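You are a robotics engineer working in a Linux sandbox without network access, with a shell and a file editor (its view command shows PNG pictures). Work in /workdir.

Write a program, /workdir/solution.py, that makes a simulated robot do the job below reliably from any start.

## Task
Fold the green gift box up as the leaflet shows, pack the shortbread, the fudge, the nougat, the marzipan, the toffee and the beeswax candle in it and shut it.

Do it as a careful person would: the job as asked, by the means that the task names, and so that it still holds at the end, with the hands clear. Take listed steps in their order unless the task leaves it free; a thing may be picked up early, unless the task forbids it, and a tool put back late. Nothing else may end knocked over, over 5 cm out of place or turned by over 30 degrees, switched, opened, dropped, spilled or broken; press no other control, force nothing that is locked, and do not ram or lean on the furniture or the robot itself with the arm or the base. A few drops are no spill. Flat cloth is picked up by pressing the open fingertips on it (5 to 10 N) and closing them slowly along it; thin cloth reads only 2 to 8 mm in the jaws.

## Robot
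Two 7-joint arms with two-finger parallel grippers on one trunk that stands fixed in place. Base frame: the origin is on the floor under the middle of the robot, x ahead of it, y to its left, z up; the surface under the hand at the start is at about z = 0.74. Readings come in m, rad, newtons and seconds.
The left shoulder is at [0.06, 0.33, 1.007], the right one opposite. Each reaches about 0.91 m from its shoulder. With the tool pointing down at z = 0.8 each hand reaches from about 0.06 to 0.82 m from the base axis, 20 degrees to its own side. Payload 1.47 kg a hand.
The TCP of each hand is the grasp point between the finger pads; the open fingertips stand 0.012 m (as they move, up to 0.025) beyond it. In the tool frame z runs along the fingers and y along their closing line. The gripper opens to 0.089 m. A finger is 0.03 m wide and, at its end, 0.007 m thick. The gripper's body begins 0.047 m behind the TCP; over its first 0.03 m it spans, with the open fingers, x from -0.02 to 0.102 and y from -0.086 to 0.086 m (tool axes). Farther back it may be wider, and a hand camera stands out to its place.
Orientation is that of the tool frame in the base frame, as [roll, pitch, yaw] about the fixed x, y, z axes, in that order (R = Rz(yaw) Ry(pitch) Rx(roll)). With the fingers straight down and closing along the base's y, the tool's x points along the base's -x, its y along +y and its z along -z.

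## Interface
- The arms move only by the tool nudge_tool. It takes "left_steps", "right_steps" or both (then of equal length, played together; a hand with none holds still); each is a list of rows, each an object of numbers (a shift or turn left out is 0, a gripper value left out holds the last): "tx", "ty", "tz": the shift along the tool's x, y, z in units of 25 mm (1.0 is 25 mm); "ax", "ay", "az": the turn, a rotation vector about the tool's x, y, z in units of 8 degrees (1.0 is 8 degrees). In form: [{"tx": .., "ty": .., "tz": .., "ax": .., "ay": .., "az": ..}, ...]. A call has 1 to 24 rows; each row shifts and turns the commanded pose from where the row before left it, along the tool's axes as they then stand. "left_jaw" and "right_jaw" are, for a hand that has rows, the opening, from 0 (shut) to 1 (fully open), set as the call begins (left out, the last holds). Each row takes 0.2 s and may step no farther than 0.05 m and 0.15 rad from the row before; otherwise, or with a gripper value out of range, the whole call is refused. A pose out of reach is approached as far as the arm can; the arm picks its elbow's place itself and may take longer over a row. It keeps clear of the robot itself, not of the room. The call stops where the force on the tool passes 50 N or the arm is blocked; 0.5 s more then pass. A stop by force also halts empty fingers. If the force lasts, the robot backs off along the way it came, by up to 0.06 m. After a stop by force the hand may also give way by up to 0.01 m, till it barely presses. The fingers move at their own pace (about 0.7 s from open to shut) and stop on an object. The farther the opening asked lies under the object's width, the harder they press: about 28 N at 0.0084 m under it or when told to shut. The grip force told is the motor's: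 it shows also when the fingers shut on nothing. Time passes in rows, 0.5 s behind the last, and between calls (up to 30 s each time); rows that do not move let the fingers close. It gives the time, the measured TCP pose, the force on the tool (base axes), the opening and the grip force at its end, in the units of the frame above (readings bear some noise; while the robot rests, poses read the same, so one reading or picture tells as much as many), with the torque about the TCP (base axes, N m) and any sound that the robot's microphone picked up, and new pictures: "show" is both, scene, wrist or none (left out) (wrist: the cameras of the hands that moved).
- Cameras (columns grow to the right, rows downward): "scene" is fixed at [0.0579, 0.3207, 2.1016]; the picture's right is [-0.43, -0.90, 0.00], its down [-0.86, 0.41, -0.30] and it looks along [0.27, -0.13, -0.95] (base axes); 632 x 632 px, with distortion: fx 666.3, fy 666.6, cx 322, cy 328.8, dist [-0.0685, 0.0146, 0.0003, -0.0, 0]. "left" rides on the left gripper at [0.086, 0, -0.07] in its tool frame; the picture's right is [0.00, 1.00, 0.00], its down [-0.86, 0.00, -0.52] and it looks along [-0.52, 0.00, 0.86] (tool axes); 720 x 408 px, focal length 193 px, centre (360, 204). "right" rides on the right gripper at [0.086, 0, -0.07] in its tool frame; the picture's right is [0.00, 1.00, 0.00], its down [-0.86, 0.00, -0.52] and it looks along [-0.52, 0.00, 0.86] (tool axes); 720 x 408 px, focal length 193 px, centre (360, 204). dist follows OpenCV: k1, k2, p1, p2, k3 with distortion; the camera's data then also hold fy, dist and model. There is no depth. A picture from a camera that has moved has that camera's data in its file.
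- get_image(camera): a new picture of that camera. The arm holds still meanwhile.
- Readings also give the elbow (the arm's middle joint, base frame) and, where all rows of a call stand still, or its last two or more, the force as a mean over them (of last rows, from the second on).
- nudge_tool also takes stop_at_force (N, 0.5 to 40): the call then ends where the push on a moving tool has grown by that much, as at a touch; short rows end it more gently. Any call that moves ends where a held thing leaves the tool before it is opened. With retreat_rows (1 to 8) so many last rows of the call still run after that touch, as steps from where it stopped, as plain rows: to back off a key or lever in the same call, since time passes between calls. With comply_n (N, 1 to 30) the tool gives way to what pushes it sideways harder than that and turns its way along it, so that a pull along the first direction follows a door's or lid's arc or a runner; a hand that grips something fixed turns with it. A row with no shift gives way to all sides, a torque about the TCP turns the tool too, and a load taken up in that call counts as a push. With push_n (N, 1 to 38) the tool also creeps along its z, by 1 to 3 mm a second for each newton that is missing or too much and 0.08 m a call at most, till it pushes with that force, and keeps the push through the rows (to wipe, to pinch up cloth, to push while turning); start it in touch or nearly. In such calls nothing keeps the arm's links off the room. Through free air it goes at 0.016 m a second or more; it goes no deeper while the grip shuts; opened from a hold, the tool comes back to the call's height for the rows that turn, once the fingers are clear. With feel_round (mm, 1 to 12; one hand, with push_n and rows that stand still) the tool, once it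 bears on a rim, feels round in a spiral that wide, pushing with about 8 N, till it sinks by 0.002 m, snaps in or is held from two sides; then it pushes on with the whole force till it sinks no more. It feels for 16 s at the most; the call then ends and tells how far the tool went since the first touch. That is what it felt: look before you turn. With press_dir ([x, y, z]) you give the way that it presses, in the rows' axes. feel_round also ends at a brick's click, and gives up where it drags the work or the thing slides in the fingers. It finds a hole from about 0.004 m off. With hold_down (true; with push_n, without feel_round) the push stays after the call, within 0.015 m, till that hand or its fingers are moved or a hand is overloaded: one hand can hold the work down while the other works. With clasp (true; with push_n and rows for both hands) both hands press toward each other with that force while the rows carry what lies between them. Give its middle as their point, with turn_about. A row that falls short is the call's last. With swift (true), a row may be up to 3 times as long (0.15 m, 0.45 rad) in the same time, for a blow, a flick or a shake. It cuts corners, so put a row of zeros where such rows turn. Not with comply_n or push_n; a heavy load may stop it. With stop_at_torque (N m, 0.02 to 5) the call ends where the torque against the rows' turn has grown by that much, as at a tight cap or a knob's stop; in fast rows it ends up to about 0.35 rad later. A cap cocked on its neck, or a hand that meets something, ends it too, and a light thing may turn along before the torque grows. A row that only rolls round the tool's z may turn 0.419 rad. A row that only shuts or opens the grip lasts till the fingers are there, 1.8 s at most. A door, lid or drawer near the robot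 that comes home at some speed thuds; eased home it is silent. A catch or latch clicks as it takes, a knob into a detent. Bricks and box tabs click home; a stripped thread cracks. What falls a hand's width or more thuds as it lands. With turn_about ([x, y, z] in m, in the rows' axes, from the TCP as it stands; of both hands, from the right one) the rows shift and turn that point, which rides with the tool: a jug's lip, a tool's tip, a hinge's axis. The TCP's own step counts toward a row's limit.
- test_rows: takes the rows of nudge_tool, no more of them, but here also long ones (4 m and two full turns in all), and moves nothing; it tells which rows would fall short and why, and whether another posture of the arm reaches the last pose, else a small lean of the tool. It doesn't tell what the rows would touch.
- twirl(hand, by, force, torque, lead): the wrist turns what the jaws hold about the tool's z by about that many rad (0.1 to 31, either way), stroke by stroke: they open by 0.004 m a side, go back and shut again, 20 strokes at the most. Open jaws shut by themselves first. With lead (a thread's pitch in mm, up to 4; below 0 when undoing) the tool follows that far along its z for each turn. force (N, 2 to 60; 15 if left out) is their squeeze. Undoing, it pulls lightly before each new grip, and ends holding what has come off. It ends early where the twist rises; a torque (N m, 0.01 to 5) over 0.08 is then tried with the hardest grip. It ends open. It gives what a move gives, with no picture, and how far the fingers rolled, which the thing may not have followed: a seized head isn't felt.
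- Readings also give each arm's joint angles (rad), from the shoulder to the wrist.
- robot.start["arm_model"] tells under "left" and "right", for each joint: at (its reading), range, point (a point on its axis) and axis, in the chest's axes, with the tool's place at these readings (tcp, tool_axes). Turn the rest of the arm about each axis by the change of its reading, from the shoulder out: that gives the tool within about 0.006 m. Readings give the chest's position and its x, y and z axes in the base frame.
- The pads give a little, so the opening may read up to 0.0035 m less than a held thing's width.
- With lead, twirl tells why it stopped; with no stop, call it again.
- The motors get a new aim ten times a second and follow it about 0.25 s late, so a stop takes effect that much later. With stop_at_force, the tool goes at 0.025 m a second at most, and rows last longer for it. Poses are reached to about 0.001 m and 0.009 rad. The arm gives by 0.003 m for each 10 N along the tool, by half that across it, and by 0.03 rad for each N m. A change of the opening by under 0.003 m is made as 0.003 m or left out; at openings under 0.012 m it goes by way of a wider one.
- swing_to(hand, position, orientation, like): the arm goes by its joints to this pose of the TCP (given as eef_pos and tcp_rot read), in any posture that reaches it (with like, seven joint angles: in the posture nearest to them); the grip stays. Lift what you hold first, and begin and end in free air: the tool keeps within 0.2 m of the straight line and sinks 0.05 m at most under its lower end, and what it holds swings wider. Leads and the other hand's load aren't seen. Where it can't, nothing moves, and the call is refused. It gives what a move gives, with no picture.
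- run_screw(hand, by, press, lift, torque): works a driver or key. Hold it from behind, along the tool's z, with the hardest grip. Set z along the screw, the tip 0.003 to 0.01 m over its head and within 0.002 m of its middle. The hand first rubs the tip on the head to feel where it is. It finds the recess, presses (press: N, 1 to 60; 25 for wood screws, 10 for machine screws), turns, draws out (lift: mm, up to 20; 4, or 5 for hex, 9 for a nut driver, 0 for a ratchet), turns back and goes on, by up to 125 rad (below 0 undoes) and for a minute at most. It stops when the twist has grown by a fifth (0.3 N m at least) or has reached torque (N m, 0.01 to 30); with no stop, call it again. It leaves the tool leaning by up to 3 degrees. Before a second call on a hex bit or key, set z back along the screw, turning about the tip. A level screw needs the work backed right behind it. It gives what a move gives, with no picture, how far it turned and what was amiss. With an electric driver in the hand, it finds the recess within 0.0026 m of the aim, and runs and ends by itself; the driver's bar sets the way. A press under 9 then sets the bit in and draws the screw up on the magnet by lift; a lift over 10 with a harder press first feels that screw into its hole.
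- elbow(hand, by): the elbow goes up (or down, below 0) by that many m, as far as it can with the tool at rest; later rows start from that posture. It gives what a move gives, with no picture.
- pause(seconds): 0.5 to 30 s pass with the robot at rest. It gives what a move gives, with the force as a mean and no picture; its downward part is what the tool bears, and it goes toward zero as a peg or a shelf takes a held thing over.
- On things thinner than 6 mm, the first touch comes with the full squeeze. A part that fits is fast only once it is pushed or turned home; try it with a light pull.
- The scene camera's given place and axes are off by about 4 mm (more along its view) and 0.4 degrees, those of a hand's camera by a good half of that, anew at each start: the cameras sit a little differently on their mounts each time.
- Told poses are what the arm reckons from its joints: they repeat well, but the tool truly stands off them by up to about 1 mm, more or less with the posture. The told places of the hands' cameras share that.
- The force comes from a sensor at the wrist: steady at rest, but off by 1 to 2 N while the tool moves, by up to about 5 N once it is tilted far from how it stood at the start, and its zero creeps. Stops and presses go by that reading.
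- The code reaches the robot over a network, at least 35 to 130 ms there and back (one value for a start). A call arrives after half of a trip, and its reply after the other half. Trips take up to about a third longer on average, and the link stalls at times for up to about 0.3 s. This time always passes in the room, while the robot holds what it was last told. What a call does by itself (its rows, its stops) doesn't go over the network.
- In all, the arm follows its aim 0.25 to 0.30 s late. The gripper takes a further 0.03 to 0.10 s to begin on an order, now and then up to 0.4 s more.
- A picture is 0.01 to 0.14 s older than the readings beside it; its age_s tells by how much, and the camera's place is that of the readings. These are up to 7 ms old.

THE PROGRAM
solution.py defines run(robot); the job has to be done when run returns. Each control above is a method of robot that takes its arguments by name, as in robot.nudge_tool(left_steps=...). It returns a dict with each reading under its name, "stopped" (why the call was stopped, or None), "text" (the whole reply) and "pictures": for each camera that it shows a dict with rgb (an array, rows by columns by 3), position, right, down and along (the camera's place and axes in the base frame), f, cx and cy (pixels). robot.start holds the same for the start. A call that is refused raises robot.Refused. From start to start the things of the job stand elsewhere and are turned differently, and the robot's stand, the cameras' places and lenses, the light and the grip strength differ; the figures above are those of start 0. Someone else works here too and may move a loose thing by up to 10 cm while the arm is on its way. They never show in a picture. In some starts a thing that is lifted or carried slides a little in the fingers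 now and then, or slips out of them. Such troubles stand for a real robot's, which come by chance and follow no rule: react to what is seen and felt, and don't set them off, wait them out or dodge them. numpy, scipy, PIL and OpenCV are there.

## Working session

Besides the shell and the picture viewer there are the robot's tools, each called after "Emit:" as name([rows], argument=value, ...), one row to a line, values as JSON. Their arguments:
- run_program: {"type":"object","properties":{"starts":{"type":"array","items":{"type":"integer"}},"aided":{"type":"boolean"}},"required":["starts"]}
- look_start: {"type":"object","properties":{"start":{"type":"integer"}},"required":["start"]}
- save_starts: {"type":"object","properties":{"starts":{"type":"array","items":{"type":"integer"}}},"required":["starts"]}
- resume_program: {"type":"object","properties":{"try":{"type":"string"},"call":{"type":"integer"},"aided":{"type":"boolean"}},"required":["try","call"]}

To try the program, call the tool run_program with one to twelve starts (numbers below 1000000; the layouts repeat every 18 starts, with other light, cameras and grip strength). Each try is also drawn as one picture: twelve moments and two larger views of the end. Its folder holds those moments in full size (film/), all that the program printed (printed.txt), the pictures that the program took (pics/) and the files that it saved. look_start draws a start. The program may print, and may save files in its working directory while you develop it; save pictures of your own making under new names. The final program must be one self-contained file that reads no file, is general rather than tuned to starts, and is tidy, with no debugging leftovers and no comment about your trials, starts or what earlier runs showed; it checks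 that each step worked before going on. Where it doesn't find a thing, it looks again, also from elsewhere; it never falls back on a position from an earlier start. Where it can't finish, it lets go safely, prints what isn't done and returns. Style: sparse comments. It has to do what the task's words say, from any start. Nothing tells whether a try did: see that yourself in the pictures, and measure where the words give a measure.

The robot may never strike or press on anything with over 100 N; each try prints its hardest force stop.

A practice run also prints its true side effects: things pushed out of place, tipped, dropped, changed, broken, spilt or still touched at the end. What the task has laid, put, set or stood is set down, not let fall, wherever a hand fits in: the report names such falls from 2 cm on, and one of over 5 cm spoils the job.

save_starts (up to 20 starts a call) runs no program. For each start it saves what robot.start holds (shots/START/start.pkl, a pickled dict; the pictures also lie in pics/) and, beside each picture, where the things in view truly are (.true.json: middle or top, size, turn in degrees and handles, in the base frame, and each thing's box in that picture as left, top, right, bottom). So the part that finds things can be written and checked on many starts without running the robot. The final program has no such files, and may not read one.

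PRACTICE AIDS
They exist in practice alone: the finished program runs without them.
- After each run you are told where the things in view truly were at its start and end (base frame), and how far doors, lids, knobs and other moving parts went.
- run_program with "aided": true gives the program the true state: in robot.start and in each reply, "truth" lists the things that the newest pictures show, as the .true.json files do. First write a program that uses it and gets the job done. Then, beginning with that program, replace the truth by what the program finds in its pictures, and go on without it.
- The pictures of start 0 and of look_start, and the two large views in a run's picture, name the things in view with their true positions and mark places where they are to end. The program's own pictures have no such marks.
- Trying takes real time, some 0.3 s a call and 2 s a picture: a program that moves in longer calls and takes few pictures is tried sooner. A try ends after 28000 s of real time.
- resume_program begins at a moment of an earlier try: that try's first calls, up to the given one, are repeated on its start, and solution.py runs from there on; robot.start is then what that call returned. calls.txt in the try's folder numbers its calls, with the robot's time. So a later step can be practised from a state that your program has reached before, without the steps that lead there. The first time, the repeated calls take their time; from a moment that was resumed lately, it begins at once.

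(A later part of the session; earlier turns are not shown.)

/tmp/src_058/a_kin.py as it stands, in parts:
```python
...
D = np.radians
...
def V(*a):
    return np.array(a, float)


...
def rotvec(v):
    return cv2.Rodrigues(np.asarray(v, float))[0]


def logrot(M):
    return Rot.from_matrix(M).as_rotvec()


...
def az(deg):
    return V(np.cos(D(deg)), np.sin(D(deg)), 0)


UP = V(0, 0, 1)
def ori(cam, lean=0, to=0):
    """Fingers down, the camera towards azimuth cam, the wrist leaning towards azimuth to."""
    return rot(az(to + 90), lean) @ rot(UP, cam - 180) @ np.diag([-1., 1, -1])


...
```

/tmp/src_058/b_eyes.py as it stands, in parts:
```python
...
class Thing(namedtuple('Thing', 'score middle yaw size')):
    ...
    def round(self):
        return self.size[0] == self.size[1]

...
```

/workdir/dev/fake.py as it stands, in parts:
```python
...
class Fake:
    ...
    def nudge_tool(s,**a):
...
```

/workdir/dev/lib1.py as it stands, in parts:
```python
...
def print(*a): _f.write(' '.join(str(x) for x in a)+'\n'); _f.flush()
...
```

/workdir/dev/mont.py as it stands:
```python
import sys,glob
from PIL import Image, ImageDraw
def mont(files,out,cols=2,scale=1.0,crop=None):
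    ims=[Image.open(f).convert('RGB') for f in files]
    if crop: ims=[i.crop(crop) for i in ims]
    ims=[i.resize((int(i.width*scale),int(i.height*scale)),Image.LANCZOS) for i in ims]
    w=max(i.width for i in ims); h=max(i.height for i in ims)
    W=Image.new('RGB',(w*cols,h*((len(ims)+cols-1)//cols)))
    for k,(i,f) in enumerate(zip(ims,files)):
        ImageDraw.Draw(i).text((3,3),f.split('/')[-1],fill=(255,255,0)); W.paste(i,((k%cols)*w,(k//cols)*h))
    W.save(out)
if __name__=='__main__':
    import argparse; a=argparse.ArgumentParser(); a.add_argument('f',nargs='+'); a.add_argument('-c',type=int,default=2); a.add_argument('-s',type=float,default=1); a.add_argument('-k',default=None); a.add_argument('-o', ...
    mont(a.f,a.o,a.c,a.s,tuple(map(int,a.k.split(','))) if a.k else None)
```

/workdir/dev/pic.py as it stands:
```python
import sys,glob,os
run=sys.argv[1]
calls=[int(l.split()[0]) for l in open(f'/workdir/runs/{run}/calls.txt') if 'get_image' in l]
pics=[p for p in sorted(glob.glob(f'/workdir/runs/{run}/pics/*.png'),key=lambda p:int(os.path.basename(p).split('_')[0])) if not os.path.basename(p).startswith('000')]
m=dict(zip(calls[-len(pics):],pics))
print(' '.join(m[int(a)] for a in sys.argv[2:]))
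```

Emit:
resume_program(try="059_start201", call=83)

```text
start 201: the program ran to its end; ended at 156 s after 0 calls; force stops 0; side effects: gift box is still touched; picture: runs/061_start201/film.png
truly, at the start (base frame, m): green gift box middle [0.421, 0.12, 0.741], turned 6.0 degrees; shortbread middle [0.309, -0.157, 0.75], turned 174.0 degrees; green gift box inside top [0.421, 0.122, 0.743], turned 6.0 degrees; fudge middle [0.313, -0.075, 0.75], turned -84.0 degrees; nougat middle [0.259, -0.07, 0.75], turned -96.0 degrees; marzipan middle [0.376, -0.163, 0.749], turned 100.0 degrees; toffee middle [0.414, -0.238, 0.749], turned -97.0 degrees; beeswax candle middle [0.287, -0.229, 0.75], turned 101.0 degrees; orange flat plug middle [0.403, -0.343, 0.745], turned -95.0 degrees; orange round plug middle [0.4, -0.389, 0.746], turned -95.0 degrees; green gift box right side middle [0.541, 0.132, 0.741], turned to 0.0 degrees (shut 90.0, open 0.0); green gift box front wall middle [0.431, 0.02, 0.741], turned to -0.0 degrees (shut 90.0, open 0.0); green gift box back wall middle [0.411, 0.221, 0.741], turned to -0.0 degrees (shut 90.0, open 0.0); brushroll leaflet middle [0.652, -0.2, 0.873], turned 85.0 degrees; green gift box wall top middle [0.434, -0.007, 0.741], turned to -0.0 degrees (shut 90.0, open 0.0); orange charging lead middle [0.303, -0.358, 0.742]
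truly, at the end (base frame, m): green gift box middle [0.398, 0.165, 0.741], turned 8.0 degrees; shortbread middle [0.309, -0.157, 0.75], turned 174.0 degrees; green gift box inside top [0.398, 0.167, 0.743], turned 8.0 degrees; fudge middle [0.313, -0.075, 0.75], turned -84.0 degrees; nougat middle [0.259, -0.07, 0.75], turned -96.0 degrees; marzipan middle [0.376, -0.163, 0.749], turned 100.0 degrees; toffee middle [0.414, -0.238, 0.749], turned -97.0 degrees; beeswax candle middle [0.287, -0.229, 0.75], turned 101.0 degrees; green gift box front wall middle [0.412, 0.065, 0.741], turned to 0.0 degrees (shut 90.0, open 0.0); green gift box right side middle [0.495, 0.179, 0.766], turned to 86.6 degrees (shut 90.0, open 0.0); green gift box wall top middle [0.416, 0.038, 0.742], turned to 0.0 degrees (shut 90.0, open 0.0); green gift box left side middle [0.302, 0.152, 0.766], turned to 88.7 degrees (shut 90.0, open 0.0); green gift box inner wall middle [0.42, 0.012, 0.742], turned to -0.0 degrees (shut 90.0, open 0.0); green gift box right back ear middle [0.496, 0.276, 0.765], turned to -32.6 degrees (shut 90.0, open 0.0); green gift box right front ear middle [0.525, 0.084, 0.765], turned to -32.6 degrees (shut 90.0, open 0.0); green gift box left front ear middle [0.298, 0.054, 0.765], turned to -38.5 degrees (shut 90.0, open 0.0)
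truly, parts that move: green gift box right side turns from 90 (shut) to 0 (open) degrees: 0 at the start, 0 to 157.8 on the way, 86.6 at the end; green gift box front wall turns from 90 (shut) to 0 (open) degrees: -0 at the start, -0 to 0.1 on the way, 0 at the end; green gift box back wall turns from 90 (shut) to 0 (open) degrees: -0 at the start, -0 to -0 on the way, -0 at the end; green gift box wall top turns from 90 (shut) to 0 (open) degrees: -0 at the start, -0 to -0 on the way, 0 at the end; green gift box right front ear turns from 90 (shut) to 0 (open) degrees: -0 at the start, -68.3 to 0.6 on the way, -32.6 at the end; green gift box right lid wing turns from 90 (shut) to 0 (open) degrees: 0 at the start, 0 to 0 on the way, 0 at the end; green gift box lid turns from 90 (shut) to 0 (open) degrees: 0 at the start, 0 to 0 on the way, 0 at the end; green gift box lid flap turns from 90 (shut) to 0 (open) degrees: 0 at the start, 0 to 0 on the way, 0 at the end
clock: 156.2
left_eef_pos: [0.5254, 0.1832, 0.8381]
left_tcp_rot: [-2.981, -0.002, 1.677]
left_ft_force: [0.2, 0.1, 0.1]
left_torque: [-0.01, 0.03, 0.0]
left_gripper_width: 0.0
left_finger_force: 16.7
left_joint angles: [0.356, 0.332, -0.08, 1.981, 0.101, 0.983, 1.892]
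left_elbow: [0.1969, 0.2828, 1.2671]
right_eef_pos: [0.4065, 0.1174, 0.7711]
right_tcp_rot: [3.133, 0.433, -1.459]
right_ft_force: [-5.1, -2.6, 33.3]
right_torque: [-0.2, 0.09, -0.02]
right_gripper_width: 0.0
right_finger_force: 16.1
right_joint angles: [0.485, 0.532, 0.391, 2.093, 0.483, 0.309, 1.812]
right_elbow: [0.219, -0.223, 1.2349]
left joints allow a turn about the tool's z of: [5.585, -1.222]
chest position: [-0.0005, -0.0001, 1.0069]
chest axes: [[1.0, 0.0, 0.0006], [0.0, 1.0, 0.0002], [-0.0006, -0.0002, 1.0]]
```

Emit:
resume_program(try="059_start201", call=179)

```text
start 201: the program ran to its end; ended at 310 s after 0 calls; force stops 1, the hardest at 50 N; side effects: gift box front is still touched; gift box inner is still touched; picture: runs/062_start201/film.png
truly, at the start (base frame, m): green gift box middle [0.421, 0.12, 0.741], turned 6.0 degrees; shortbread middle [0.309, -0.157, 0.75], turned 174.0 degrees; green gift box inside top [0.421, 0.122, 0.743], turned 6.0 degrees; fudge middle [0.313, -0.075, 0.75], turned -84.0 degrees; nougat middle [0.259, -0.07, 0.75], turned -96.0 degrees; marzipan middle [0.376, -0.163, 0.749], turned 100.0 degrees; toffee middle [0.414, -0.238, 0.749], turned -97.0 degrees; beeswax candle middle [0.287, -0.229, 0.75], turned 101.0 degrees; orange flat plug middle [0.403, -0.343, 0.745], turned -95.0 degrees; orange round plug middle [0.4, -0.389, 0.746], turned -95.0 degrees; green gift box right side middle [0.541, 0.132, 0.741], turned to 0.0 degrees (shut 90.0, open 0.0); green gift box front wall middle [0.431, 0.02, 0.741], turned to -0.0 degrees (shut 90.0, open 0.0); green gift box back wall middle [0.411, 0.221, 0.741], turned to -0.0 degrees (shut 90.0, open 0.0); brushroll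 leaflet middle [0.652, -0.2, 0.873], turned 85.0 degrees; green gift box wall top middle [0.434, -0.007, 0.741], turned to -0.0 degrees (shut 90.0, open 0.0); orange charging lead middle [0.303, -0.358, 0.742]
truly, at the end (base frame, m): green gift box middle [0.395, 0.164, 0.741], turned 8.0 degrees; shortbread middle [0.309, -0.157, 0.75], turned 174.0 degrees; green gift box inside top [0.395, 0.166, 0.743], turned 8.0 degrees; fudge middle [0.313, -0.075, 0.75], turned -84.0 degrees; nougat middle [0.259, -0.07, 0.75], turned -96.0 degrees; marzipan middle [0.376, -0.163, 0.749], turned 100.0 degrees; beeswax candle middle [0.287, -0.229, 0.75], turned 101.0 degrees; green gift box left front ear middle [0.338, 0.083, 0.767], turned to 89.9 degrees (shut 90.0, open 0.0); green gift box inner wall middle [0.405, 0.097, 0.771], turned to 122.0 degrees (shut 90.0, open 0.0); green gift box wall top middle [0.405, 0.092, 0.792], turned to 49.1 degrees (shut 90.0, open 0.0); green gift box front wall middle [0.406, 0.089, 0.766], turned to 90.4 degrees (shut 90.0, open 0.0); green gift box left side middle [0.299, 0.151, 0.766], turned to 87.9 degrees (shut 90.0, open 0.0); green gift box right back ear middle [0.455, 0.246, 0.766], turned to 90.2 degrees (shut 90.0, open 0.0); green gift box left back ear middle [0.316, 0.228, 0.766], turned to 88.1 degrees (shut 90.0, open 0.0); green gift box back wall middle [0.382, 0.264, 0.742], turned to -0.0 degrees (shut 90.0, open 0.0); green gift box right front ear middle [0.473, 0.101, 0.767], turned to 89.9 degrees (shut 90.0, open 0.0)
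truly, parts that move: green gift box right side turns from 90 (shut) to 0 (open) degrees: 0 at the start, 0 to 87.9 on the way, 87.9 at the end; green gift box front wall turns from 90 (shut) to 0 (open) degrees: -0 at the start, -0 to 90.6 on the way, 90.4 at the end; green gift box back wall turns from 90 (shut) to 0 (open) degrees: -0 at the start, -0 to 0.1 on the way, -0 at the end; green gift box wall top turns from 90 (shut) to 0 (open) degrees: -0 at the start, -0 to 49.1 on the way, 49.1 at the end; green gift box left side turns from 90 (shut) to 0 (open) degrees: 88.7 at the start, 78.2 to 88.7 on the way, 87.9 at the end; green gift box inner wall turns from 90 (shut) to 0 (open) degrees: -0 at the start, -0 to 128.2 on the way, 122 at the end; green gift box right back ear turns from 90 (shut) to 0 (open) degrees: -32.6 at the start, -32.6 to 172 on the way, 90.2 at the end; green gift box right front ear turns from 90 (shut) to 0 (open) degrees: -32.6 at the start, -32.6 to 155.9 on the way, 89.9 at the end
clock: 310.1
left_eef_pos: [0.3897, 0.2117, 0.8313]
left_tcp_rot: [-3.138, 0.44, 1.717]
left_ft_force: [-0.6, -0.3, 0.8]
left_torque: [0.09, -0.07, 0.04]
left_gripper_width: 0.0
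left_finger_force: 16.7
left_joint angles: [0.311, -0.197, -0.126, 2.74, 0.761, 0.586, 1.26]
left_elbow: [0.0559, 0.3378, 1.3051]
right_eef_pos: [0.3566, 0.0879, 0.7799]
right_tcp_rot: [-3.137, -0.213, 0.136]
right_ft_force: [1.3, -1.0, 4.0]
right_torque: [0.02, 0.0, -0.04]
right_gripper_width: 0.0144
right_finger_force: 3.9
right_joint angles: [1.126, 0.374, -0.143, 2.208, -0.255, 0.433, 1.086]
right_elbow: [0.133, -0.193, 1.2609]
left joints allow a turn about the tool's z of: [5.585, -1.745]
chest position: [-0.0001, 0.0001, 1.0069]
chest axes: [[1.0, 0.0, 0.0], [0.0, 1.0, 0.0], [0.0, 0.0, 1.0]]
stops so far: 1, the hardest at 50 N
```

Emit:
resume_program(try="059_start201", call=198)

```text
start 201: the program ran to its end; ended at 336 s after 0 calls; force stops 0; side effects: none; picture: runs/063_start201/film.png
truly, at the start (base frame, m): green gift box middle [0.421, 0.12, 0.741], turned 6.0 degrees; shortbread middle [0.309, -0.157, 0.75], turned 174.0 degrees; green gift box inside top [0.421, 0.122, 0.743], turned 6.0 degrees; fudge middle [0.313, -0.075, 0.75], turned -84.0 degrees; nougat middle [0.259, -0.07, 0.75], turned -96.0 degrees; marzipan middle [0.376, -0.163, 0.749], turned 100.0 degrees; toffee middle [0.414, -0.238, 0.749], turned -97.0 degrees; beeswax candle middle [0.287, -0.229, 0.75], turned 101.0 degrees; orange flat plug middle [0.403, -0.343, 0.745], turned -95.0 degrees; orange round plug middle [0.4, -0.389, 0.746], turned -95.0 degrees; green gift box right side middle [0.541, 0.132, 0.741], turned to 0.0 degrees (shut 90.0, open 0.0); green gift box front wall middle [0.431, 0.02, 0.741], turned to -0.0 degrees (shut 90.0, open 0.0); green gift box back wall middle [0.411, 0.221, 0.741], turned to -0.0 degrees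 (shut 90.0, open 0.0); brushroll leaflet middle [0.652, -0.2, 0.873], turned 85.0 degrees; green gift box wall top middle [0.434, -0.007, 0.741], turned to -0.0 degrees (shut 90.0, open 0.0); orange charging lead middle [0.303, -0.358, 0.742]
truly, at the end (base frame, m): green gift box middle [0.395, 0.166, 0.742], turned 7.0 degrees; shortbread middle [0.309, -0.157, 0.75], turned 174.0 degrees; green gift box inside top [0.395, 0.167, 0.743], turned 7.0 degrees; fudge middle [0.313, -0.075, 0.75], turned -84.0 degrees; nougat middle [0.259, -0.07, 0.75], turned -96.0 degrees; marzipan middle [0.376, -0.163, 0.749], turned 100.0 degrees; toffee middle [0.414, -0.238, 0.749], turned -97.0 degrees; beeswax candle middle [0.287, -0.229, 0.75], turned 101.0 degrees; green gift box wall top middle [0.405, 0.093, 0.79], turned to 84.5 degrees (shut 90.0, open 0.0); green gift box left front ear middle [0.338, 0.084, 0.766], turned to 89.6 degrees (shut 90.0, open 0.0); green gift box right front ear middle [0.472, 0.102, 0.766], turned to 89.6 degrees (shut 90.0, open 0.0); green gift box inner wall middle [0.404, 0.096, 0.767], turned to 94.6 degrees (shut 90.0, open 0.0); green gift box front wall middle [0.405, 0.089, 0.766], turned to 89.4 degrees (shut 90.0, open 0.0); green gift box right side middle [0.492, 0.178, 0.766], turned to 89.0 degrees (shut 90.0, open 0.0); green gift box left side middle [0.299, 0.153, 0.766], turned to 89.0 degrees (shut 90.0, open 0.0); green gift box left back ear middle [0.317, 0.23, 0.766], turned to 88.0 degrees (shut 90.0, open 0.0)
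truly, parts that move: green gift box right side turns from 90 (shut) to 0 (open) degrees: 0 at the start, 0 to 89 on the way, 89 at the end; green gift box front wall turns from 90 (shut) to 0 (open) degrees: -0 at the start, -0 to 90.4 on the way, 89.4 at the end; green gift box back wall turns from 90 (shut) to 0 (open) degrees: -0 at the start, -0 to -0 on the way, -0 at the end; green gift box wall top turns from 90 (shut) to 0 (open) degrees: -0 at the start, -0 to 85.8 on the way, 84.5 at the end; green gift box left front ear turns from 90 (shut) to 0 (open) degrees: 89.9 at the start, 89.6 to 90 on the way, 89.6 at the end; green gift box inner wall turns from 90 (shut) to 0 (open) degrees: 122.1 at the start, 94.6 to 122.1 on the way, 94.6 at the end; green gift box left side turns from 90 (shut) to 0 (open) degrees: 87.9 at the start, 87.9 to 89 on the way, 89 at the end; green gift box right back ear turns from 90 (shut) to 0 (open) degrees: 90.2 at the start, 90.2 to 90.2 on the way, 90.2 at the end
clock: 336.0
left_eef_pos: [0.4811, 0.1035, 0.8697]
left_tcp_rot: [3.137, 0.436, 0.307]
left_ft_force: [0.5, -0.1, -0.1]
left_torque: [0.01, 0.06, -0.02]
left_gripper_width: 0.0
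left_finger_force: 16.7
left_joint angles: [0.365, 0.393, 0.002, 1.801, 0.281, 1.304, 0.552]
left_elbow: [0.2099, 0.2728, 1.2571]
right_eef_pos: [0.3505, 0.0856, 0.8624]
right_tcp_rot: [-3.14, -0.208, 0.134]
right_ft_force: [0.1, -0.1, 0.1]
right_torque: [0.01, 0.01, 0.0]
right_gripper_width: 0.0396
right_finger_force: 0.0
right_joint angles: [1.121, 0.18, -0.117, 2.185, -0.227, 0.654, 1.044]
right_elbow: [0.111, -0.239, 1.2859]
right joints allow a turn about the tool's z of: [2.094, -4.189]
chest position: [0.0, 0.0001, 1.0069]
chest axes: [[1.0, 0.0, 0.0], [0.0, 1.0, 0.0], [0.0, 0.0, 1.0]]
stops so far: 1, the hardest at 50 N
```

Emit:
resume_program(try="059_start201", call=333)

```text
start 201: the program ran to its end; ended at 550 s after 0 calls; force stops 0; side effects: none; picture: runs/064_start201/film.png
truly, at the start (base frame, m): green gift box middle [0.421, 0.12, 0.741], turned 6.0 degrees; shortbread middle [0.309, -0.157, 0.75], turned 174.0 degrees; green gift box inside top [0.421, 0.122, 0.743], turned 6.0 degrees; fudge middle [0.313, -0.075, 0.75], turned -84.0 degrees; nougat middle [0.259, -0.07, 0.75], turned -96.0 degrees; marzipan middle [0.376, -0.163, 0.749], turned 100.0 degrees; toffee middle [0.414, -0.238, 0.749], turned -97.0 degrees; beeswax candle middle [0.287, -0.229, 0.75], turned 101.0 degrees; orange flat plug middle [0.403, -0.343, 0.745], turned -95.0 degrees; orange round plug middle [0.4, -0.389, 0.746], turned -95.0 degrees; green gift box right side middle [0.541, 0.132, 0.741], turned to 0.0 degrees (shut 90.0, open 0.0); green gift box front wall middle [0.431, 0.02, 0.741], turned to -0.0 degrees (shut 90.0, open 0.0); green gift box back wall middle [0.411, 0.221, 0.741], turned to -0.0 degrees (shut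 90.0, open 0.0); brushroll leaflet middle [0.652, -0.2, 0.873], turned 85.0 degrees; green gift box wall top middle [0.434, -0.007, 0.741], turned to -0.0 degrees (shut 90.0, open 0.0); orange charging lead middle [0.303, -0.358, 0.742]
truly, at the end (base frame, m): green gift box middle [0.413, 0.07, 0.742], turned 8.0 degrees; shortbread middle [0.245, -0.134, 0.75], turned 173.0 degrees; green gift box inside top [0.413, 0.072, 0.743], turned 8.0 degrees; fudge middle [0.313, -0.075, 0.75], turned -84.0 degrees; nougat middle [0.259, -0.07, 0.75], turned -96.0 degrees; marzipan middle [0.376, -0.163, 0.749], turned 100.0 degrees; toffee middle [0.414, -0.238, 0.749], turned -97.0 degrees; beeswax candle middle [0.287, -0.229, 0.75], turned 101.0 degrees; green gift box left side middle [0.317, 0.056, 0.766], turned to 89.2 degrees (shut 90.0, open 0.0); green gift box wall top middle [0.424, -0.003, 0.79], turned to 87.2 degrees (shut 90.0, open 0.0); green gift box front wall middle [0.424, -0.006, 0.766], turned to 89.4 degrees (shut 90.0, open 0.0); green gift box inner wall middle [0.423, 0.001, 0.766], turned to 92.0 degrees (shut 90.0, open 0.0); orange charging lead middle [0.303, -0.358, 0.742]; green gift box lid flap middle [0.381, 0.296, 0.877], turned to 53.8 degrees (shut 90.0, open 0.0); orange flat plug middle [0.403, -0.343, 0.745], turned -95.0 degrees; green gift box left back ear middle [0.334, 0.134, 0.766], turned to 87.1 degrees (shut 90.0, open 0.0)
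truly, parts that move: green gift box right side turns from 90 (shut) to 0 (open) degrees: 0 at the start, 0 to 89.2 on the way, 89.2 at the end; green gift box front wall turns from 90 (shut) to 0 (open) degrees: -0 at the start, -0 to 90.5 on the way, 89.4 at the end; green gift box back wall turns from 90 (shut) to 0 (open) degrees: -0 at the start, -0.1 to 89.6 on the way, 37.3 at the end; green gift box wall top turns from 90 (shut) to 0 (open) degrees: -0 at the start, -0 to 87.8 on the way, 87.2 at the end; green gift box inner wall turns from 90 (shut) to 0 (open) degrees: 94.6 at the start, 92 to 96.4 on the way, 92 at the end; green gift box left side turns from 90 (shut) to 0 (open) degrees: 89 at the start, 89 to 89.2 on the way, 89.2 at the end; green gift box left back ear turns from 90 (shut) to 0 (open) degrees: 88 at the start, 87.1 to 89.6 on the way, 87.1 at the end; green gift box right back ear turns from 90 (shut) to 0 (open) degrees: 90.2 at the start, 89.1 to 90.2 on the way, 89.1 at the end
taken
```

```bash
cd /workdir; sed -n 312,345p runs/059_start201/calls.txt | tr '\n' ';'; python dev/mont.py $(python dev/pic.py 059_start201 318 321 324 326 328 331 333 337 340) -c 3 -s 0.9
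```

```text
312 507.0 s nudge_tool;313 508.5 s nudge_tool;314 508.6 s get_image;315 508.7 s get_image;316 514.9 s nudge_tool;317 518.6 s nudge_tool;318 518.7 s get_image;319 520.3 s swing_to;320 522.4 s nudge_tool;321 522.5 s get_image;322 529.6 s nudge_tool;323 531.4 s nudge_tool;324 531.5 s get_image;325 536.7 s nudge_tool;326 536.8 s get_image;327 538.9 s nudge_tool;328 539.0 s get_image;329 542.4 s swing_to;330 547.7 s nudge_tool;331 547.8 s get_image;332 550.3 s nudge_tool;333 550.4 s get_image;334 552.5 s nudge_tool;335 558.1 s nudge_tool;336 560.1 s nudge_tool;337 560.2 s get_image;338 562.1 s swing_to;339 564.2 s nudge_tool;340 564.3 s get_image;341 570.4 s nudge_tool;342 570.5 s get_image;343 573.0 s nudge_tool;344 573.1 s get_image;345 575.4 s nudge_tool;
```

Emit:
resume_program(try="059_start201", call=334)

```text
start 201: the program ran to its end; ended at 553 s after 0 calls; force stops 1, the hardest at 110 N; side effects: none; picture: runs/065_start201/film.png
truly, at the start (base frame, m): green gift box middle [0.421, 0.12, 0.741], turned 6.0 degrees; shortbread middle [0.309, -0.157, 0.75], turned 174.0 degrees; green gift box inside top [0.421, 0.122, 0.743], turned 6.0 degrees; fudge middle [0.313, -0.075, 0.75], turned -84.0 degrees; nougat middle [0.259, -0.07, 0.75], turned -96.0 degrees; marzipan middle [0.376, -0.163, 0.749], turned 100.0 degrees; toffee middle [0.414, -0.238, 0.749], turned -97.0 degrees; beeswax candle middle [0.287, -0.229, 0.75], turned 101.0 degrees; orange flat plug middle [0.403, -0.343, 0.745], turned -95.0 degrees; orange round plug middle [0.4, -0.389, 0.746], turned -95.0 degrees; green gift box right side middle [0.541, 0.132, 0.741], turned to 0.0 degrees (shut 90.0, open 0.0); green gift box front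 wall middle [0.431, 0.02, 0.741], turned to -0.0 degrees (shut 90.0, open 0.0); green gift box back wall middle [0.411, 0.221, 0.741], turned to -0.0 degrees (shut 90.0, open 0.0); brushroll leaflet middle [0.652, -0.2, 0.873], turned 85.0 degrees; green gift box wall top middle [0.434, -0.007, 0.741], turned to -0.0 degrees (shut 90.0, open 0.0); orange charging lead middle [0.303, -0.358, 0.742]
truly, at the end (base frame, m): green gift box middle [0.413, 0.07, 0.742], turned 8.0 degrees; shortbread middle [0.245, -0.134, 0.75], turned 173.0 degrees; fudge middle [0.313, -0.075, 0.75], turned -84.0 degrees; nougat middle [0.26, -0.067, 0.75], turned -97.0 degrees; marzipan middle [0.376, -0.163, 0.749], turned 100.0 degrees; beeswax candle middle [0.287, -0.229, 0.75], turned 101.0 degrees; green gift box left side middle [0.317, 0.056, 0.766], turned to 89.2 degrees (shut 90.0, open 0.0); green gift box front wall middle [0.424, -0.006, 0.766], turned to 89.4 degrees (shut 90.0, open 0.0); green gift box wall top middle [0.424, -0.003, 0.79], turned to 87.2 degrees (shut 90.0, open 0.0); green gift box inner wall middle [0.423, 0.001, 0.766], turned to 92.0 degrees (shut 90.0, open 0.0); orange charging lead middle [0.303, -0.358, 0.742]; green gift box lid flap middle [0.381, 0.296, 0.877], turned to 53.8 degrees (shut 90.0, open 0.0); green gift box lid middle [0.389, 0.24, 0.814], turned to -0.2 degrees (shut 90.0, open 0.0); green gift box right lid wing middle [0.48, 0.245, 0.83], turned to 94.0 degrees (shut 90.0, open 0.0); green gift box back wall middle [0.4, 0.165, 0.756], turned to 37.3 degrees (shut 90.0, open 0.0); green gift box right side middle [0.509, 0.084, 0.766], turned to 89.2 degrees (shut 90.0, open 0.0)
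truly, parts that move: green gift box right side turns from 90 (shut) to 0 (open) degrees: 0 at the start, 0 to 89.2 on the way, 89.2 at the end; green gift box front wall turns from 90 (shut) to 0 (open) degrees: -0 at the start, -0 to 89.4 on the way, 89.4 at the end; green gift box back wall turns from 90 (shut) to 0 (open) degrees: -0 at the start, -0 to 37.3 on the way, 37.3 at the end; green gift box wall top turns from 90 (shut) to 0 (open) degrees: -0 at the start, -0 to 87.2 on the way, 87.2 at the end; green gift box left side turns from 90 (shut) to 0 (open) degrees: 89.2 at the start, 89.2 to 89.2 on the way, 89.2 at the end; green gift box inner wall turns from 90 (shut) to 0 (open) degrees: 92 at the start, 92 to 92 on the way, 92 at the end; green gift box lid flap turns from 90 (shut) to 0 (open) degrees: 53.8 at the start, 53.8 to 53.8 on the way, 53.8 at the end; green gift box lid turns from 90 (shut) to 0 (open) degrees: -0.2 at the start, -0.2 to -0.2 on the way, -0.2 at the end
clock: 552.5
left_eef_pos: [0.3609, 0.5304, 0.9491]
left_tcp_rot: [-3.136, 0.005, 1.223]
left_ft_force: [-0.5, 0.2, -0.8]
left_torque: [-0.03, -0.08, -0.01]
left_gripper_width: 0.0
left_finger_force: 17.7
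left_joint angles: [-0.663, -0.339, 0.072, 2.433, 0.026, 1.056, 0.614]
left_elbow: [0.0239, 0.2968, 1.3011]
right_eef_pos: [0.2474, -0.1312, 0.7751]
right_tcp_rot: [-3.138, -0.002, -0.134]
right_ft_force: [-0.2, 0.0, 0.5]
right_torque: [-0.01, -0.03, -0.01]
right_gripper_width: 0.0452
right_finger_force: 0.0
right_joint angles: [1.028, -0.222, -0.251, 2.944, -0.134, 0.412, 1.04]
right_elbow: [0.063, -0.35, 1.3039]
right joints allow a turn about the tool's z of: [2.269, -4.712]
chest position: [0.0, 0.0001, 1.0069]
chest axes: [[1.0, 0.0, 0.0], [0.0, 1.0, 0.0], [0.0, 0.0, 1.0]]
stops so far: 2, the hardest at 110 N
stopped in row 7 (right hand): the force on the tool passed its limit at 110 N (the readings are from after the stop); the commanded pose is now the measured one
```

View /workdir/pics/m.png

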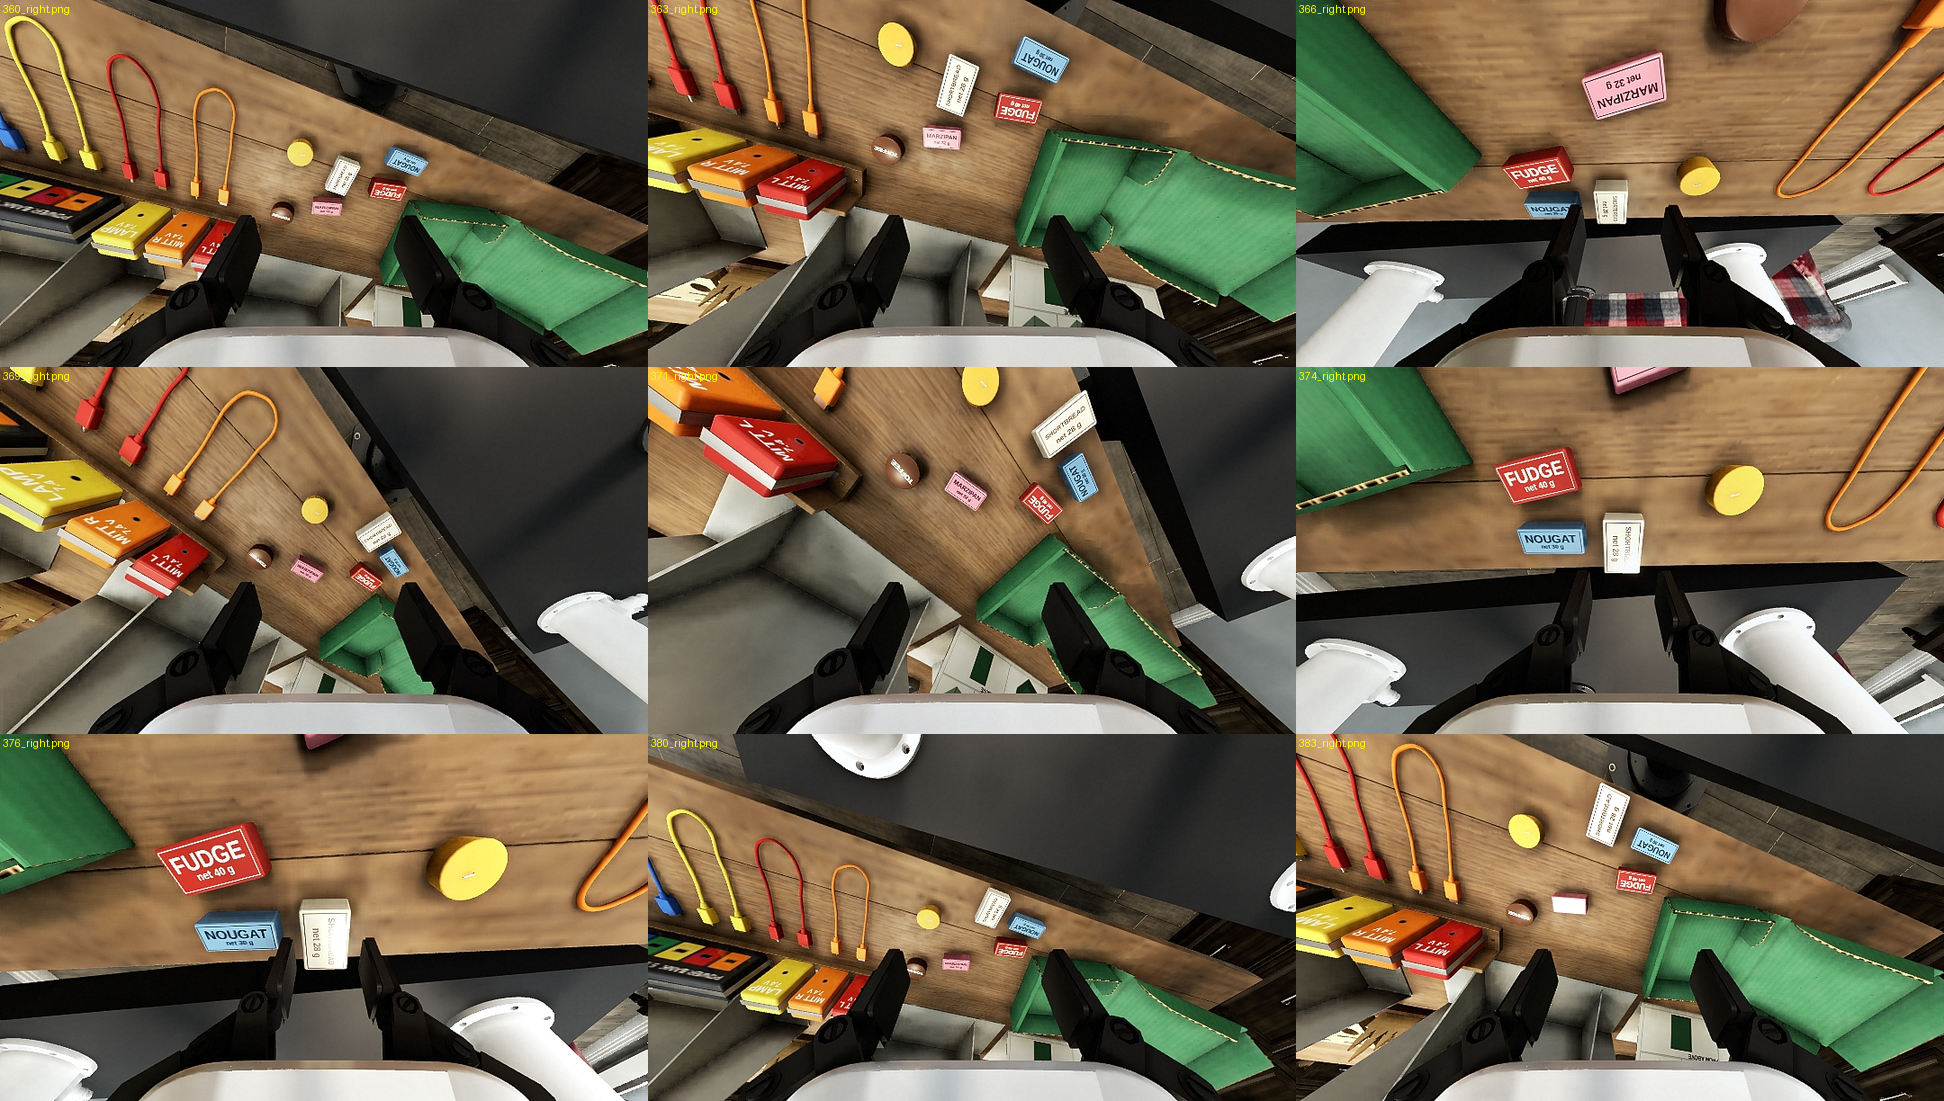

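```bash
cd /workdir; for f in runs/0[3-6]*/log.txt; do awk -v f=$f '/^STEP/{s=$0} /passed its limit at/{match($0,/limit at [0-9]+/); n=substr($0,RSTART+9,RLENGTH-9); if (n+0>54) print f, substr(s,6,34), substr($0,13,32), n}' $f; done; ls -d runs/0[3-6]*/log.txt | wc -l
cat > solution.py <<'E'
import numpy as np
from scipy.spatial.transform import Rotation as Rot
def run(robot):
    o = robot.start
    p = np.array(o['right_eef_pos']); M = Rot.from_euler('xyz', o['right_tcp_rot']).as_matrix()
    print(p, o['right_tcp_rot'], o['right_gripper_width'])
    d = M.T @ np.array([0.2474 - p[0], -0.1312 - p[1], -0.006]) / 0.025
    robot.nudge_tool(right_steps=[dict(tx=d[0], ty=d[1], tz=d[2])])
    for i in range(11):
        o = robot.nudge_tool(right_steps=[dict(tz=0.04)] * 2, show='wrist' if i in (3, 7, 10) else 'none')
        print(o['right_eef_pos'], o['right_ft_force'], o['right_gripper_width'], o['stopped'])
E
```

```text
runs/034_start3/log.txt  stopped in row 1 (left hand): th 57
runs/038_start7/log.txt locking the front wall () stopped in row 15 (right hand):  58
runs/040_start21/log.txt creasing the back wall () stopped in row 5 (left hand): th 68
runs/040_start26/log.txt shutting the lid () stopped in row 17 (right hand):  63
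runs/046_start65/log.txt creasing the back wall () stopped in row 17 (left hand): t 70
runs/057_start124/log.txt creasing the inner wall ('inner wa stopped in row 2 (right hand): t 72
125
```

Emit:
resume_program(try="059_start201", call=333)

```text
start 201: the program ran to its end; ended at 563 s after 12 calls; force stops 0; side effects: gift shortbread is still touched; gift nougat is still touched; picture: runs/066_start201/film.png
truly, at the start (base frame, m): green gift box middle [0.421, 0.12, 0.741], turned 6.0 degrees; shortbread middle [0.309, -0.157, 0.75], turned 174.0 degrees; green gift box inside top [0.421, 0.122, 0.743], turned 6.0 degrees; fudge middle [0.313, -0.075, 0.75], turned -84.0 degrees; nougat middle [0.259, -0.07, 0.75], turned -96.0 degrees; marzipan middle [0.376, -0.163, 0.749], turned 100.0 degrees; toffee middle [0.414, -0.238, 0.749], turned -97.0 degrees; beeswax candle middle [0.287, -0.229, 0.75], turned 101.0 degrees; orange flat plug middle [0.403, -0.343, 0.745], turned -95.0 degrees; orange round plug middle [0.4, -0.389, 0.746], turned -95.0 degrees; green gift box right side middle [0.541, 0.132, 0.741], turned to 0.0 degrees (shut 90.0, open 0.0); green gift box front wall middle [0.431, 0.02, 0.741], turned to -0.0 degrees (shut 90.0, open 0.0); green gift box back wall middle [0.411, 0.221, 0.741], turned to -0.0 degrees (shut 90.0, open 0.0); brushroll leaflet middle [0.652, -0.2, 0.873], turned 85.0 degrees; green gift box wall top middle [0.434, -0.007, 0.741], turned to -0.0 degrees (shut 90.0, open 0.0); orange charging lead middle [0.303, -0.358, 0.742]
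truly, at the end (base frame, m): green gift box middle [0.413, 0.07, 0.742], turned 8.0 degrees; shortbread middle [0.245, -0.131, 0.75], turned 172.0 degrees; fudge middle [0.313, -0.075, 0.75], turned -84.0 degrees; nougat middle [0.26, -0.069, 0.75], turned -95.0 degrees; marzipan middle [0.376, -0.163, 0.749], turned 100.0 degrees; beeswax candle middle [0.287, -0.229, 0.75], turned 101.0 degrees; green gift box left side middle [0.317, 0.056, 0.766], turned to 89.2 degrees (shut 90.0, open 0.0); green gift box front wall middle [0.424, -0.006, 0.766], turned to 89.4 degrees (shut 90.0, open 0.0); green gift box wall top middle [0.424, -0.003, 0.79], turned to 87.2 degrees (shut 90.0, open 0.0); green gift box inner wall middle [0.423, 0.001, 0.766], turned to 92.0 degrees (shut 90.0, open 0.0); orange charging lead middle [0.303, -0.358, 0.742]; green gift box lid flap middle [0.381, 0.296, 0.877], turned to 53.8 degrees (shut 90.0, open 0.0); green gift box lid middle [0.389, 0.24, 0.814], turned to -0.2 degrees (shut 90.0, open 0.0); green gift box back wall middle [0.4, 0.165, 0.756], turned to 37.3 degrees (shut 90.0, open 0.0); green gift box right lid wing middle [0.48, 0.245, 0.83], turned to 94.0 degrees (shut 90.0, open 0.0); green gift box right side middle [0.509, 0.084, 0.766], turned to 89.2 degrees (shut 90.0, open 0.0)
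truly, parts that move: green gift box right side turns from 90 (shut) to 0 (open) degrees: 0 at the start, 0 to 89.2 on the way, 89.2 at the end; green gift box front wall turns from 90 (shut) to 0 (open) degrees: -0 at the start, -0 to 89.4 on the way, 89.4 at the end; green gift box back wall turns from 90 (shut) to 0 (open) degrees: -0 at the start, -0 to 37.3 on the way, 37.3 at the end; green gift box wall top turns from 90 (shut) to 0 (open) degrees: -0 at the start, -0 to 87.2 on the way, 87.2 at the end; green gift box left side turns from 90 (shut) to 0 (open) degrees: 89.2 at the start, 89.2 to 89.2 on the way, 89.2 at the end; green gift box inner wall turns from 90 (shut) to 0 (open) degrees: 92 at the start, 92 to 92 on the way, 92 at the end; green gift box lid flap turns from 90 (shut) to 0 (open) degrees: 53.8 at the start, 53.8 to 53.8 on the way, 53.8 at the end; green gift box lid turns from 90 (shut) to 0 (open) degrees: -0.2 at the start, -0.2 to -0.2 on the way, -0.2 at the end
[ 0.246  -0.135   0.7954] [3.138, 0.002, -0.138] 0.0452
[0.2471, -0.1304, 0.7875] [0.0, 0.1, 0.5] 0.0452 None
[0.2472, -0.1302, 0.785] [0.0, 0.1, 0.4] 0.0452 None
[0.2473, -0.1302, 0.7829] [-0.1, -0.1, 0.5] 0.0452 None
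[0.2478, -0.1302, 0.781] [0.1, 0.2, 0.4] 0.0452 None
[0.2476, -0.1299, 0.7791] [0.0, 0.1, 0.4] 0.0452 None
[0.2474, -0.1301, 0.7778] [0.2, 0.0, 0.3] 0.0452 None
[0.2476, -0.13, 0.7758] [-0.2, 0.2, 2.3] 0.0452 None
[0.2474, -0.13, 0.7751] [-1.3, -0.9, 6.6] 0.0452 None
[0.2478, -0.13, 0.7748] [-2.6, -0.6, 8.5] 0.0452 None
[0.2481, -0.1286, 0.7743] [-2.8, -0.7, 12.8] 0.0461 None
[0.2489, -0.1273, 0.7736] [-4.0, 0.6, 16.0] 0.0468 None
```

```bash
cd /workdir; cat > /tmp/x.py <<'E'


def run(robot):
    import random
    o = robot.start
    pose = lambda o: (np.array(o['right_eef_pos']), Rot.from_euler('xyz', o['right_tcp_rot']).as_matrix())
    def go(o, goal, step=0.03, **k):
        a = pose(o); t = logrot(a[1].T @ goal[1])
        n = int(np.ceil(max(np.linalg.norm(goal[0] - a[0]) / step, np.linalg.norm(t) / 0.14, 1)))
        S = [(a[0] + (goal[0] - a[0]) * i / n, a[1] @ rotvec(t * i / n)) for i in range(n + 1)]; S.append(S[-1])
        rows = [np.r_[a[1].T @ (b[0] - a[0]) / 0.025, logrot(a[1].T @ b[1]) / D(8)] for a, b in zip(S, S[1:])]
        return robot.nudge_tool(right_steps=[dict(zip(('tx', 'ty', 'tz', 'ax', 'ay', 'az'), map(float, r))) for r in rows], **k)
    o = go(o, (V(0.3, -0.14, 0.82), ori(0)))
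    o = go(o, (V(0.37, -0.16, 0.80), ori(10)), show='wrist')
    for i in range(90):
        t = [t for t in o['truth'] if 'marzipan' in t['name']][0]
        c = V(*t['centre'][:2], 0); yaw = t['yaw'] % 180
        side = 1 if c[1] > -0.163 else -1
        cl = random.uniform(-0.001, 0.003); step = (0.005, 0.002)[i % 2]
        p = c + side * az(yaw) * (0.026 + 0.0296 + cl); M = ori(yaw - 90 + random.uniform(-4, 4))
        o = go(o, (p + 0.795 * UP, M)); o = go(o, (p + 0.795 * UP, M))
        o = go(o, (p + 0.767 * UP, M), step, stop_at_force=8)
        print(i, step, side, round(cl * 1000, 1), round(o['right_eef_pos'][2] - 0.767, 4), o['right_ft_force'][2], (o['stopped'] or '')[11:90].replace('(right hand): the force on the tool', ''))
        o = go(o, (p + 0.80 * UP, M), show='wrist')
E
cat src/a_kin.py /tmp/x.py > solution.py
```

```text
(no output)
```

Emit:
resume_program(try="059_start201", call=333, aided=true)

```text
start 201: the program ran to its end; ended at 1066 s after 362 calls; force stops 0; side effects: none; picture: runs/067_start201/film.png
truly, at the start (base frame, m): green gift box middle [0.421, 0.12, 0.741], turned 6.0 degrees; shortbread middle [0.309, -0.157, 0.75], turned 174.0 degrees; green gift box inside top [0.421, 0.122, 0.743], turned 6.0 degrees; fudge middle [0.313, -0.075, 0.75], turned -84.0 degrees; nougat middle [0.259, -0.07, 0.75], turned -96.0 degrees; marzipan middle [0.376, -0.163, 0.749], turned 100.0 degrees; toffee middle [0.414, -0.238, 0.749], turned -97.0 degrees; beeswax candle middle [0.287, -0.229, 0.75], turned 101.0 degrees; orange flat plug middle [0.403, -0.343, 0.745], turned -95.0 degrees; orange round plug middle [0.4, -0.389, 0.746], turned -95.0 degrees; green gift box right side middle [0.541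, 0.132, 0.741], turned to 0.0 degrees (shut 90.0, open 0.0); green gift box front wall middle [0.431, 0.02, 0.741], turned to -0.0 degrees (shut 90.0, open 0.0); green gift box back wall middle [0.411, 0.221, 0.741], turned to -0.0 degrees (shut 90.0, open 0.0); brushroll leaflet middle [0.652, -0.2, 0.873], turned 85.0 degrees; green gift box wall top middle [0.434, -0.007, 0.741], turned to -0.0 degrees (shut 90.0, open 0.0); orange charging lead middle [0.303, -0.358, 0.742]
truly, at the end (base frame, m): green gift box middle [0.413, 0.07, 0.742], turned 8.0 degrees; shortbread middle [0.245, -0.134, 0.75], turned 173.0 degrees; green gift box inside top [0.413, 0.072, 0.743], turned 8.0 degrees; fudge middle [0.313, -0.075, 0.75], turned -84.0 degrees; nougat middle [0.259, -0.07, 0.75], turned -96.0 degrees; marzipan middle [0.397, -0.162, 0.749], turned 99.0 degrees; toffee middle [0.438, -0.223, 0.749], turned -99.0 degrees; beeswax candle middle [0.287, -0.229, 0.75], turned 101.0 degrees; green gift box wall top middle [0.424, -0.003, 0.79], turned to 87.2 degrees (shut 90.0, open 0.0); green gift box front wall middle [0.424, -0.006, 0.766], turned to 89.4 degrees (shut 90.0, open 0.0); green gift box inner wall middle [0.423, 0.001, 0.766], turned to 92.0 degrees (shut 90.0, open 0.0); green gift box left side middle [0.317, 0.056, 0.766], turned to 89.2 degrees (shut 90.0, open 0.0); green gift box right side middle [0.509, 0.084, 0.766], turned to 89.2 degrees (shut 90.0, open 0.0); orange flat plug middle [0.403, -0.343, 0.745], turned -95.0 degrees; green gift box lid flap middle [0.381, 0.296, 0.877], turned to 53.8 degrees (shut 90.0, open 0.0); green gift box left back ear middle [0.334, 0.134, 0.766], turned to 87.1 degrees (shut 90.0, open 0.0)
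truly, parts that move: green gift box right side turns from 90 (shut) to 0 (open) degrees: 0 at the start, 0 to 89.2 on the way, 89.2 at the end; green gift box front wall turns from 90 (shut) to 0 (open) degrees: -0 at the start, -0 to 89.4 on the way, 89.4 at the end; green gift box back wall turns from 90 (shut) to 0 (open) degrees: -0 at the start, -0 to 37.3 on the way, 37.3 at the end; green gift box wall top turns from 90 (shut) to 0 (open) degrees: -0 at the start, -0 to 87.2 on the way, 87.2 at the end; green gift box left side turns from 90 (shut) to 0 (open) degrees: 89.2 at the start, 89.2 to 89.2 on the way, 89.2 at the end; green gift box inner wall turns from 90 (shut) to 0 (open) degrees: 92 at the start, 92 to 92 on the way, 92 at the end; green gift box lid flap turns from 90 (shut) to 0 (open) degrees: 53.8 at the start, 53.8 to 53.8 on the way, 53.8 at the end; green gift box lid turns from 90 (shut) to 0 (open) degrees: -0.2 at the start, -0.2 to -0.2 on the way, -0.2 at the end
02 1 1.4 0.0077 1.1 row 13  changed by as much as was asked; the
56 0.005 -1 2.6 0.0078 1.2 row 6  changed by as much as was asked; the 
57 0.002 -1 1.1 0.0077 1.6 row 14  changed by as much as was asked; the
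58 0.005 1 2.8 0.0077 2.0 row 7  changed by as much as was asked; the 
59 0.002 1 2.7 0.0078 1.3 row 14  changed by as much as was asked; the
60 0.005 1 2.2 0.0079 1.4 row 7  changed by as much as was asked; the 
61 0.002 1 1.6 0.0077 1.4 row 14  changed by as much as was asked; the
62 0.005 1 -0.9 0.0156 1.1 row 5  changed by as much as was asked; the 
63 0.002 1 -0.5 0.0152 0.2 row 10  changed by as much as was asked; the
64 0.005 1 1.0 0.0074 1.8 row 7  changed by as much as was asked; the 
65 0.002 1 0.8 0.0077 1.8 row 14  changed by as much as was asked; the
66 0.005 -1 0.6 0.008 1.7 row 7  changed by as much as was asked; the 
67 0.002 1 -0.7 0.0154 0.6 row 10  changed by as much as was asked; the
68 0.005 1 -0.5 0.0148 0.1 row 5  changed by as much as was asked; the 
69 0.002 -1 2.9 0.008 0.5 row 14  changed by as much as was asked; the
70 0.005 -1 -0.8 0.0153 1.3 row 5  changed by as much as was asked; the 
71 0.002 -1 2.9 0.0078 0.7 row 14  changed by as much as was asked; the
72 0.005 -1 -0.1 0.0143 0.3 row 5  changed by as much as was asked; the 
73 0.002 1 2.3 0.0078 0.9 row 13  changed by as much as was asked; the
74 0.005 1 -0.0 0.0145 0.4 row 5  changed by as much as was asked; the 
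75 0.002 -1 -0.8 0.0156 1.6 row 10  changed by as much as was asked; the
76 0.005 1 -0.6 0.0153 1.8 row 5  changed by as much as was asked; the 
77 0.002 -1 1.6 0.0146 2.6 row 11  changed by as much as was asked; the
78 0.005 -1 1.8 0.0158 0.8 row 5  changed by as much as was asked; the 
79 0.002 -1 1.9 0.0079 1.8 row 14  changed by as much as was asked; the
80 0.005 -1 2.6 0.0079 2.2 row 7  changed by as much as was asked; the 
81 0.002 1 -0.7 0.0157 1.5 row 10  changed by as much as was asked; the
82 0.005 1 1.7 0.0077 1.9 row 7  changed by as much as was asked; the 
83 0.002 1 0.4 0.015 0.8 row 9  changed by as much as was asked; the 
84 0.005 1 -1.0 0.0158 1.6 row 5  changed by as much as was asked; the 
85 0.002 1 2.0 0.0079 1.6 row 14  changed by as much as was asked; the
86 0.005 1 0.1 0.0076 2.5 row 7  changed by as much as was asked; the 
87 0.002 1 2.9 0.0079 1.1 row 13  changed by as much as was asked; the
88 0.005 1 1.2 0.0077 2.0 row 7  changed by as much as was asked; the 
89 0.002 1 -0.5 0.0144 1.3 row 10  changed by as much as was asked; the
```

```bash
cd /workdir; awk '{print $4, $5*1000, $2}' runs/067_start201/printed.txt | sort -n | awk '{printf "%s:%s ", $1, $2}'; echo; grep -c "changed" runs/067_start201/printed.txt; grep -h "grip 0" runs/058*/log.txt | head -3; for r in 052 053 054 055 056 057 058 060; do for f in runs/${r}_*/log.txt; do awk -v f=$f '/^STEP/{s=$0} /as much as was asked/&&/stopped:/{st=1; next} st&&!/^ +\|/{ if ($0 !~ /set 0/) print f, substr(s,6,34), substr($0,1,70); st=0}' $f; done; done
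```

```text
-1.0:15.7 -1.0:15.8 -0.9:15.6 -0.8:15.1 -0.8:15.3 -0.8:15.6 -0.8:8.1 -0.7:14.4 -0.7:14.6 -0.7:15.4 -0.7:15.6 -0.7:15.7 -0.7:15.8 -0.6:15.3 -0.5:14.4 -0.5:14.8 -0.5:15.2 -0.5:15.4 -0.4:14.5 -0.4:7.6 -0.3:14.9 -0.1:13.7 -0.1:14.3 -0.1:15.5 -0.1:7.7 -0.0:14.5 0.1:7.6 0.2:7.7 0.3:13.3 0.3:14.3 0.3:14.5 0.3:7.8 0.3:8 0.4:15 0.4:15.4 0.5:15.6 0.5:7.5 0.6:8 0.8:15.3 0.8:7.7 1.0:7.4 1.1:7.7 1.1:7.7 1.2:15.5 1.2:15.6 1.2:15.7 1.2:7.5 1.2:7.7 1.3:13.3 1.3:15.7 1.3:7.4 1.3:7.8 1.4:7.7 1.4:7.7 1.4:8.1 1.5:7.7 1.5:7.9 1.6:14.6 1.6:7.7 1.6:7.8 1.6:7.8 1.7:7.7 1.8:15.3 1.8:15.6 1.8:15.8 1.9:7.9 2.0:7.5 2.0:7.9 2.1:15.6 2.2:7.9 2.3:7.6 2.3:7.8 2.3:7.9 2.3:8 2.4:15.8 2.4:7.3 2.4:7.9 2.6:7.7 2.6:7.8 2.6:7.9 2.7:7.7 2.7:7.8 2.8:7.7 2.8:7.9 2.9:7.6 2.9:7.8 2.9:7.9 2.9:8 3.0:15.5 3.0:7.7 
90
#355 grip 0.036 0.0361 16.8 t=529.8 r p=[ -63.1 -137.9    2.3] F=[ 0.2 -0.   0.4]  
#376 grip 0.03 0.0291 11.2 t=566.2 r p=[  36.1 -267.     5.1] F=[0. 0. 0.]  
#399 grip 0.026 0.0252 10.4 t=614.7 r p=[-138.5 -255.2    2.6] F=[ 0.5 -0.1  0.2]  
runs/058_start137/log.txt packing the toffee ('toffee',) RETRY None
runs/058_start137/log.txt packing the toffee ('toffee',) RETRY None
runs/058_start137/log.txt packing the toffee ('toffee',) RETRY None
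```

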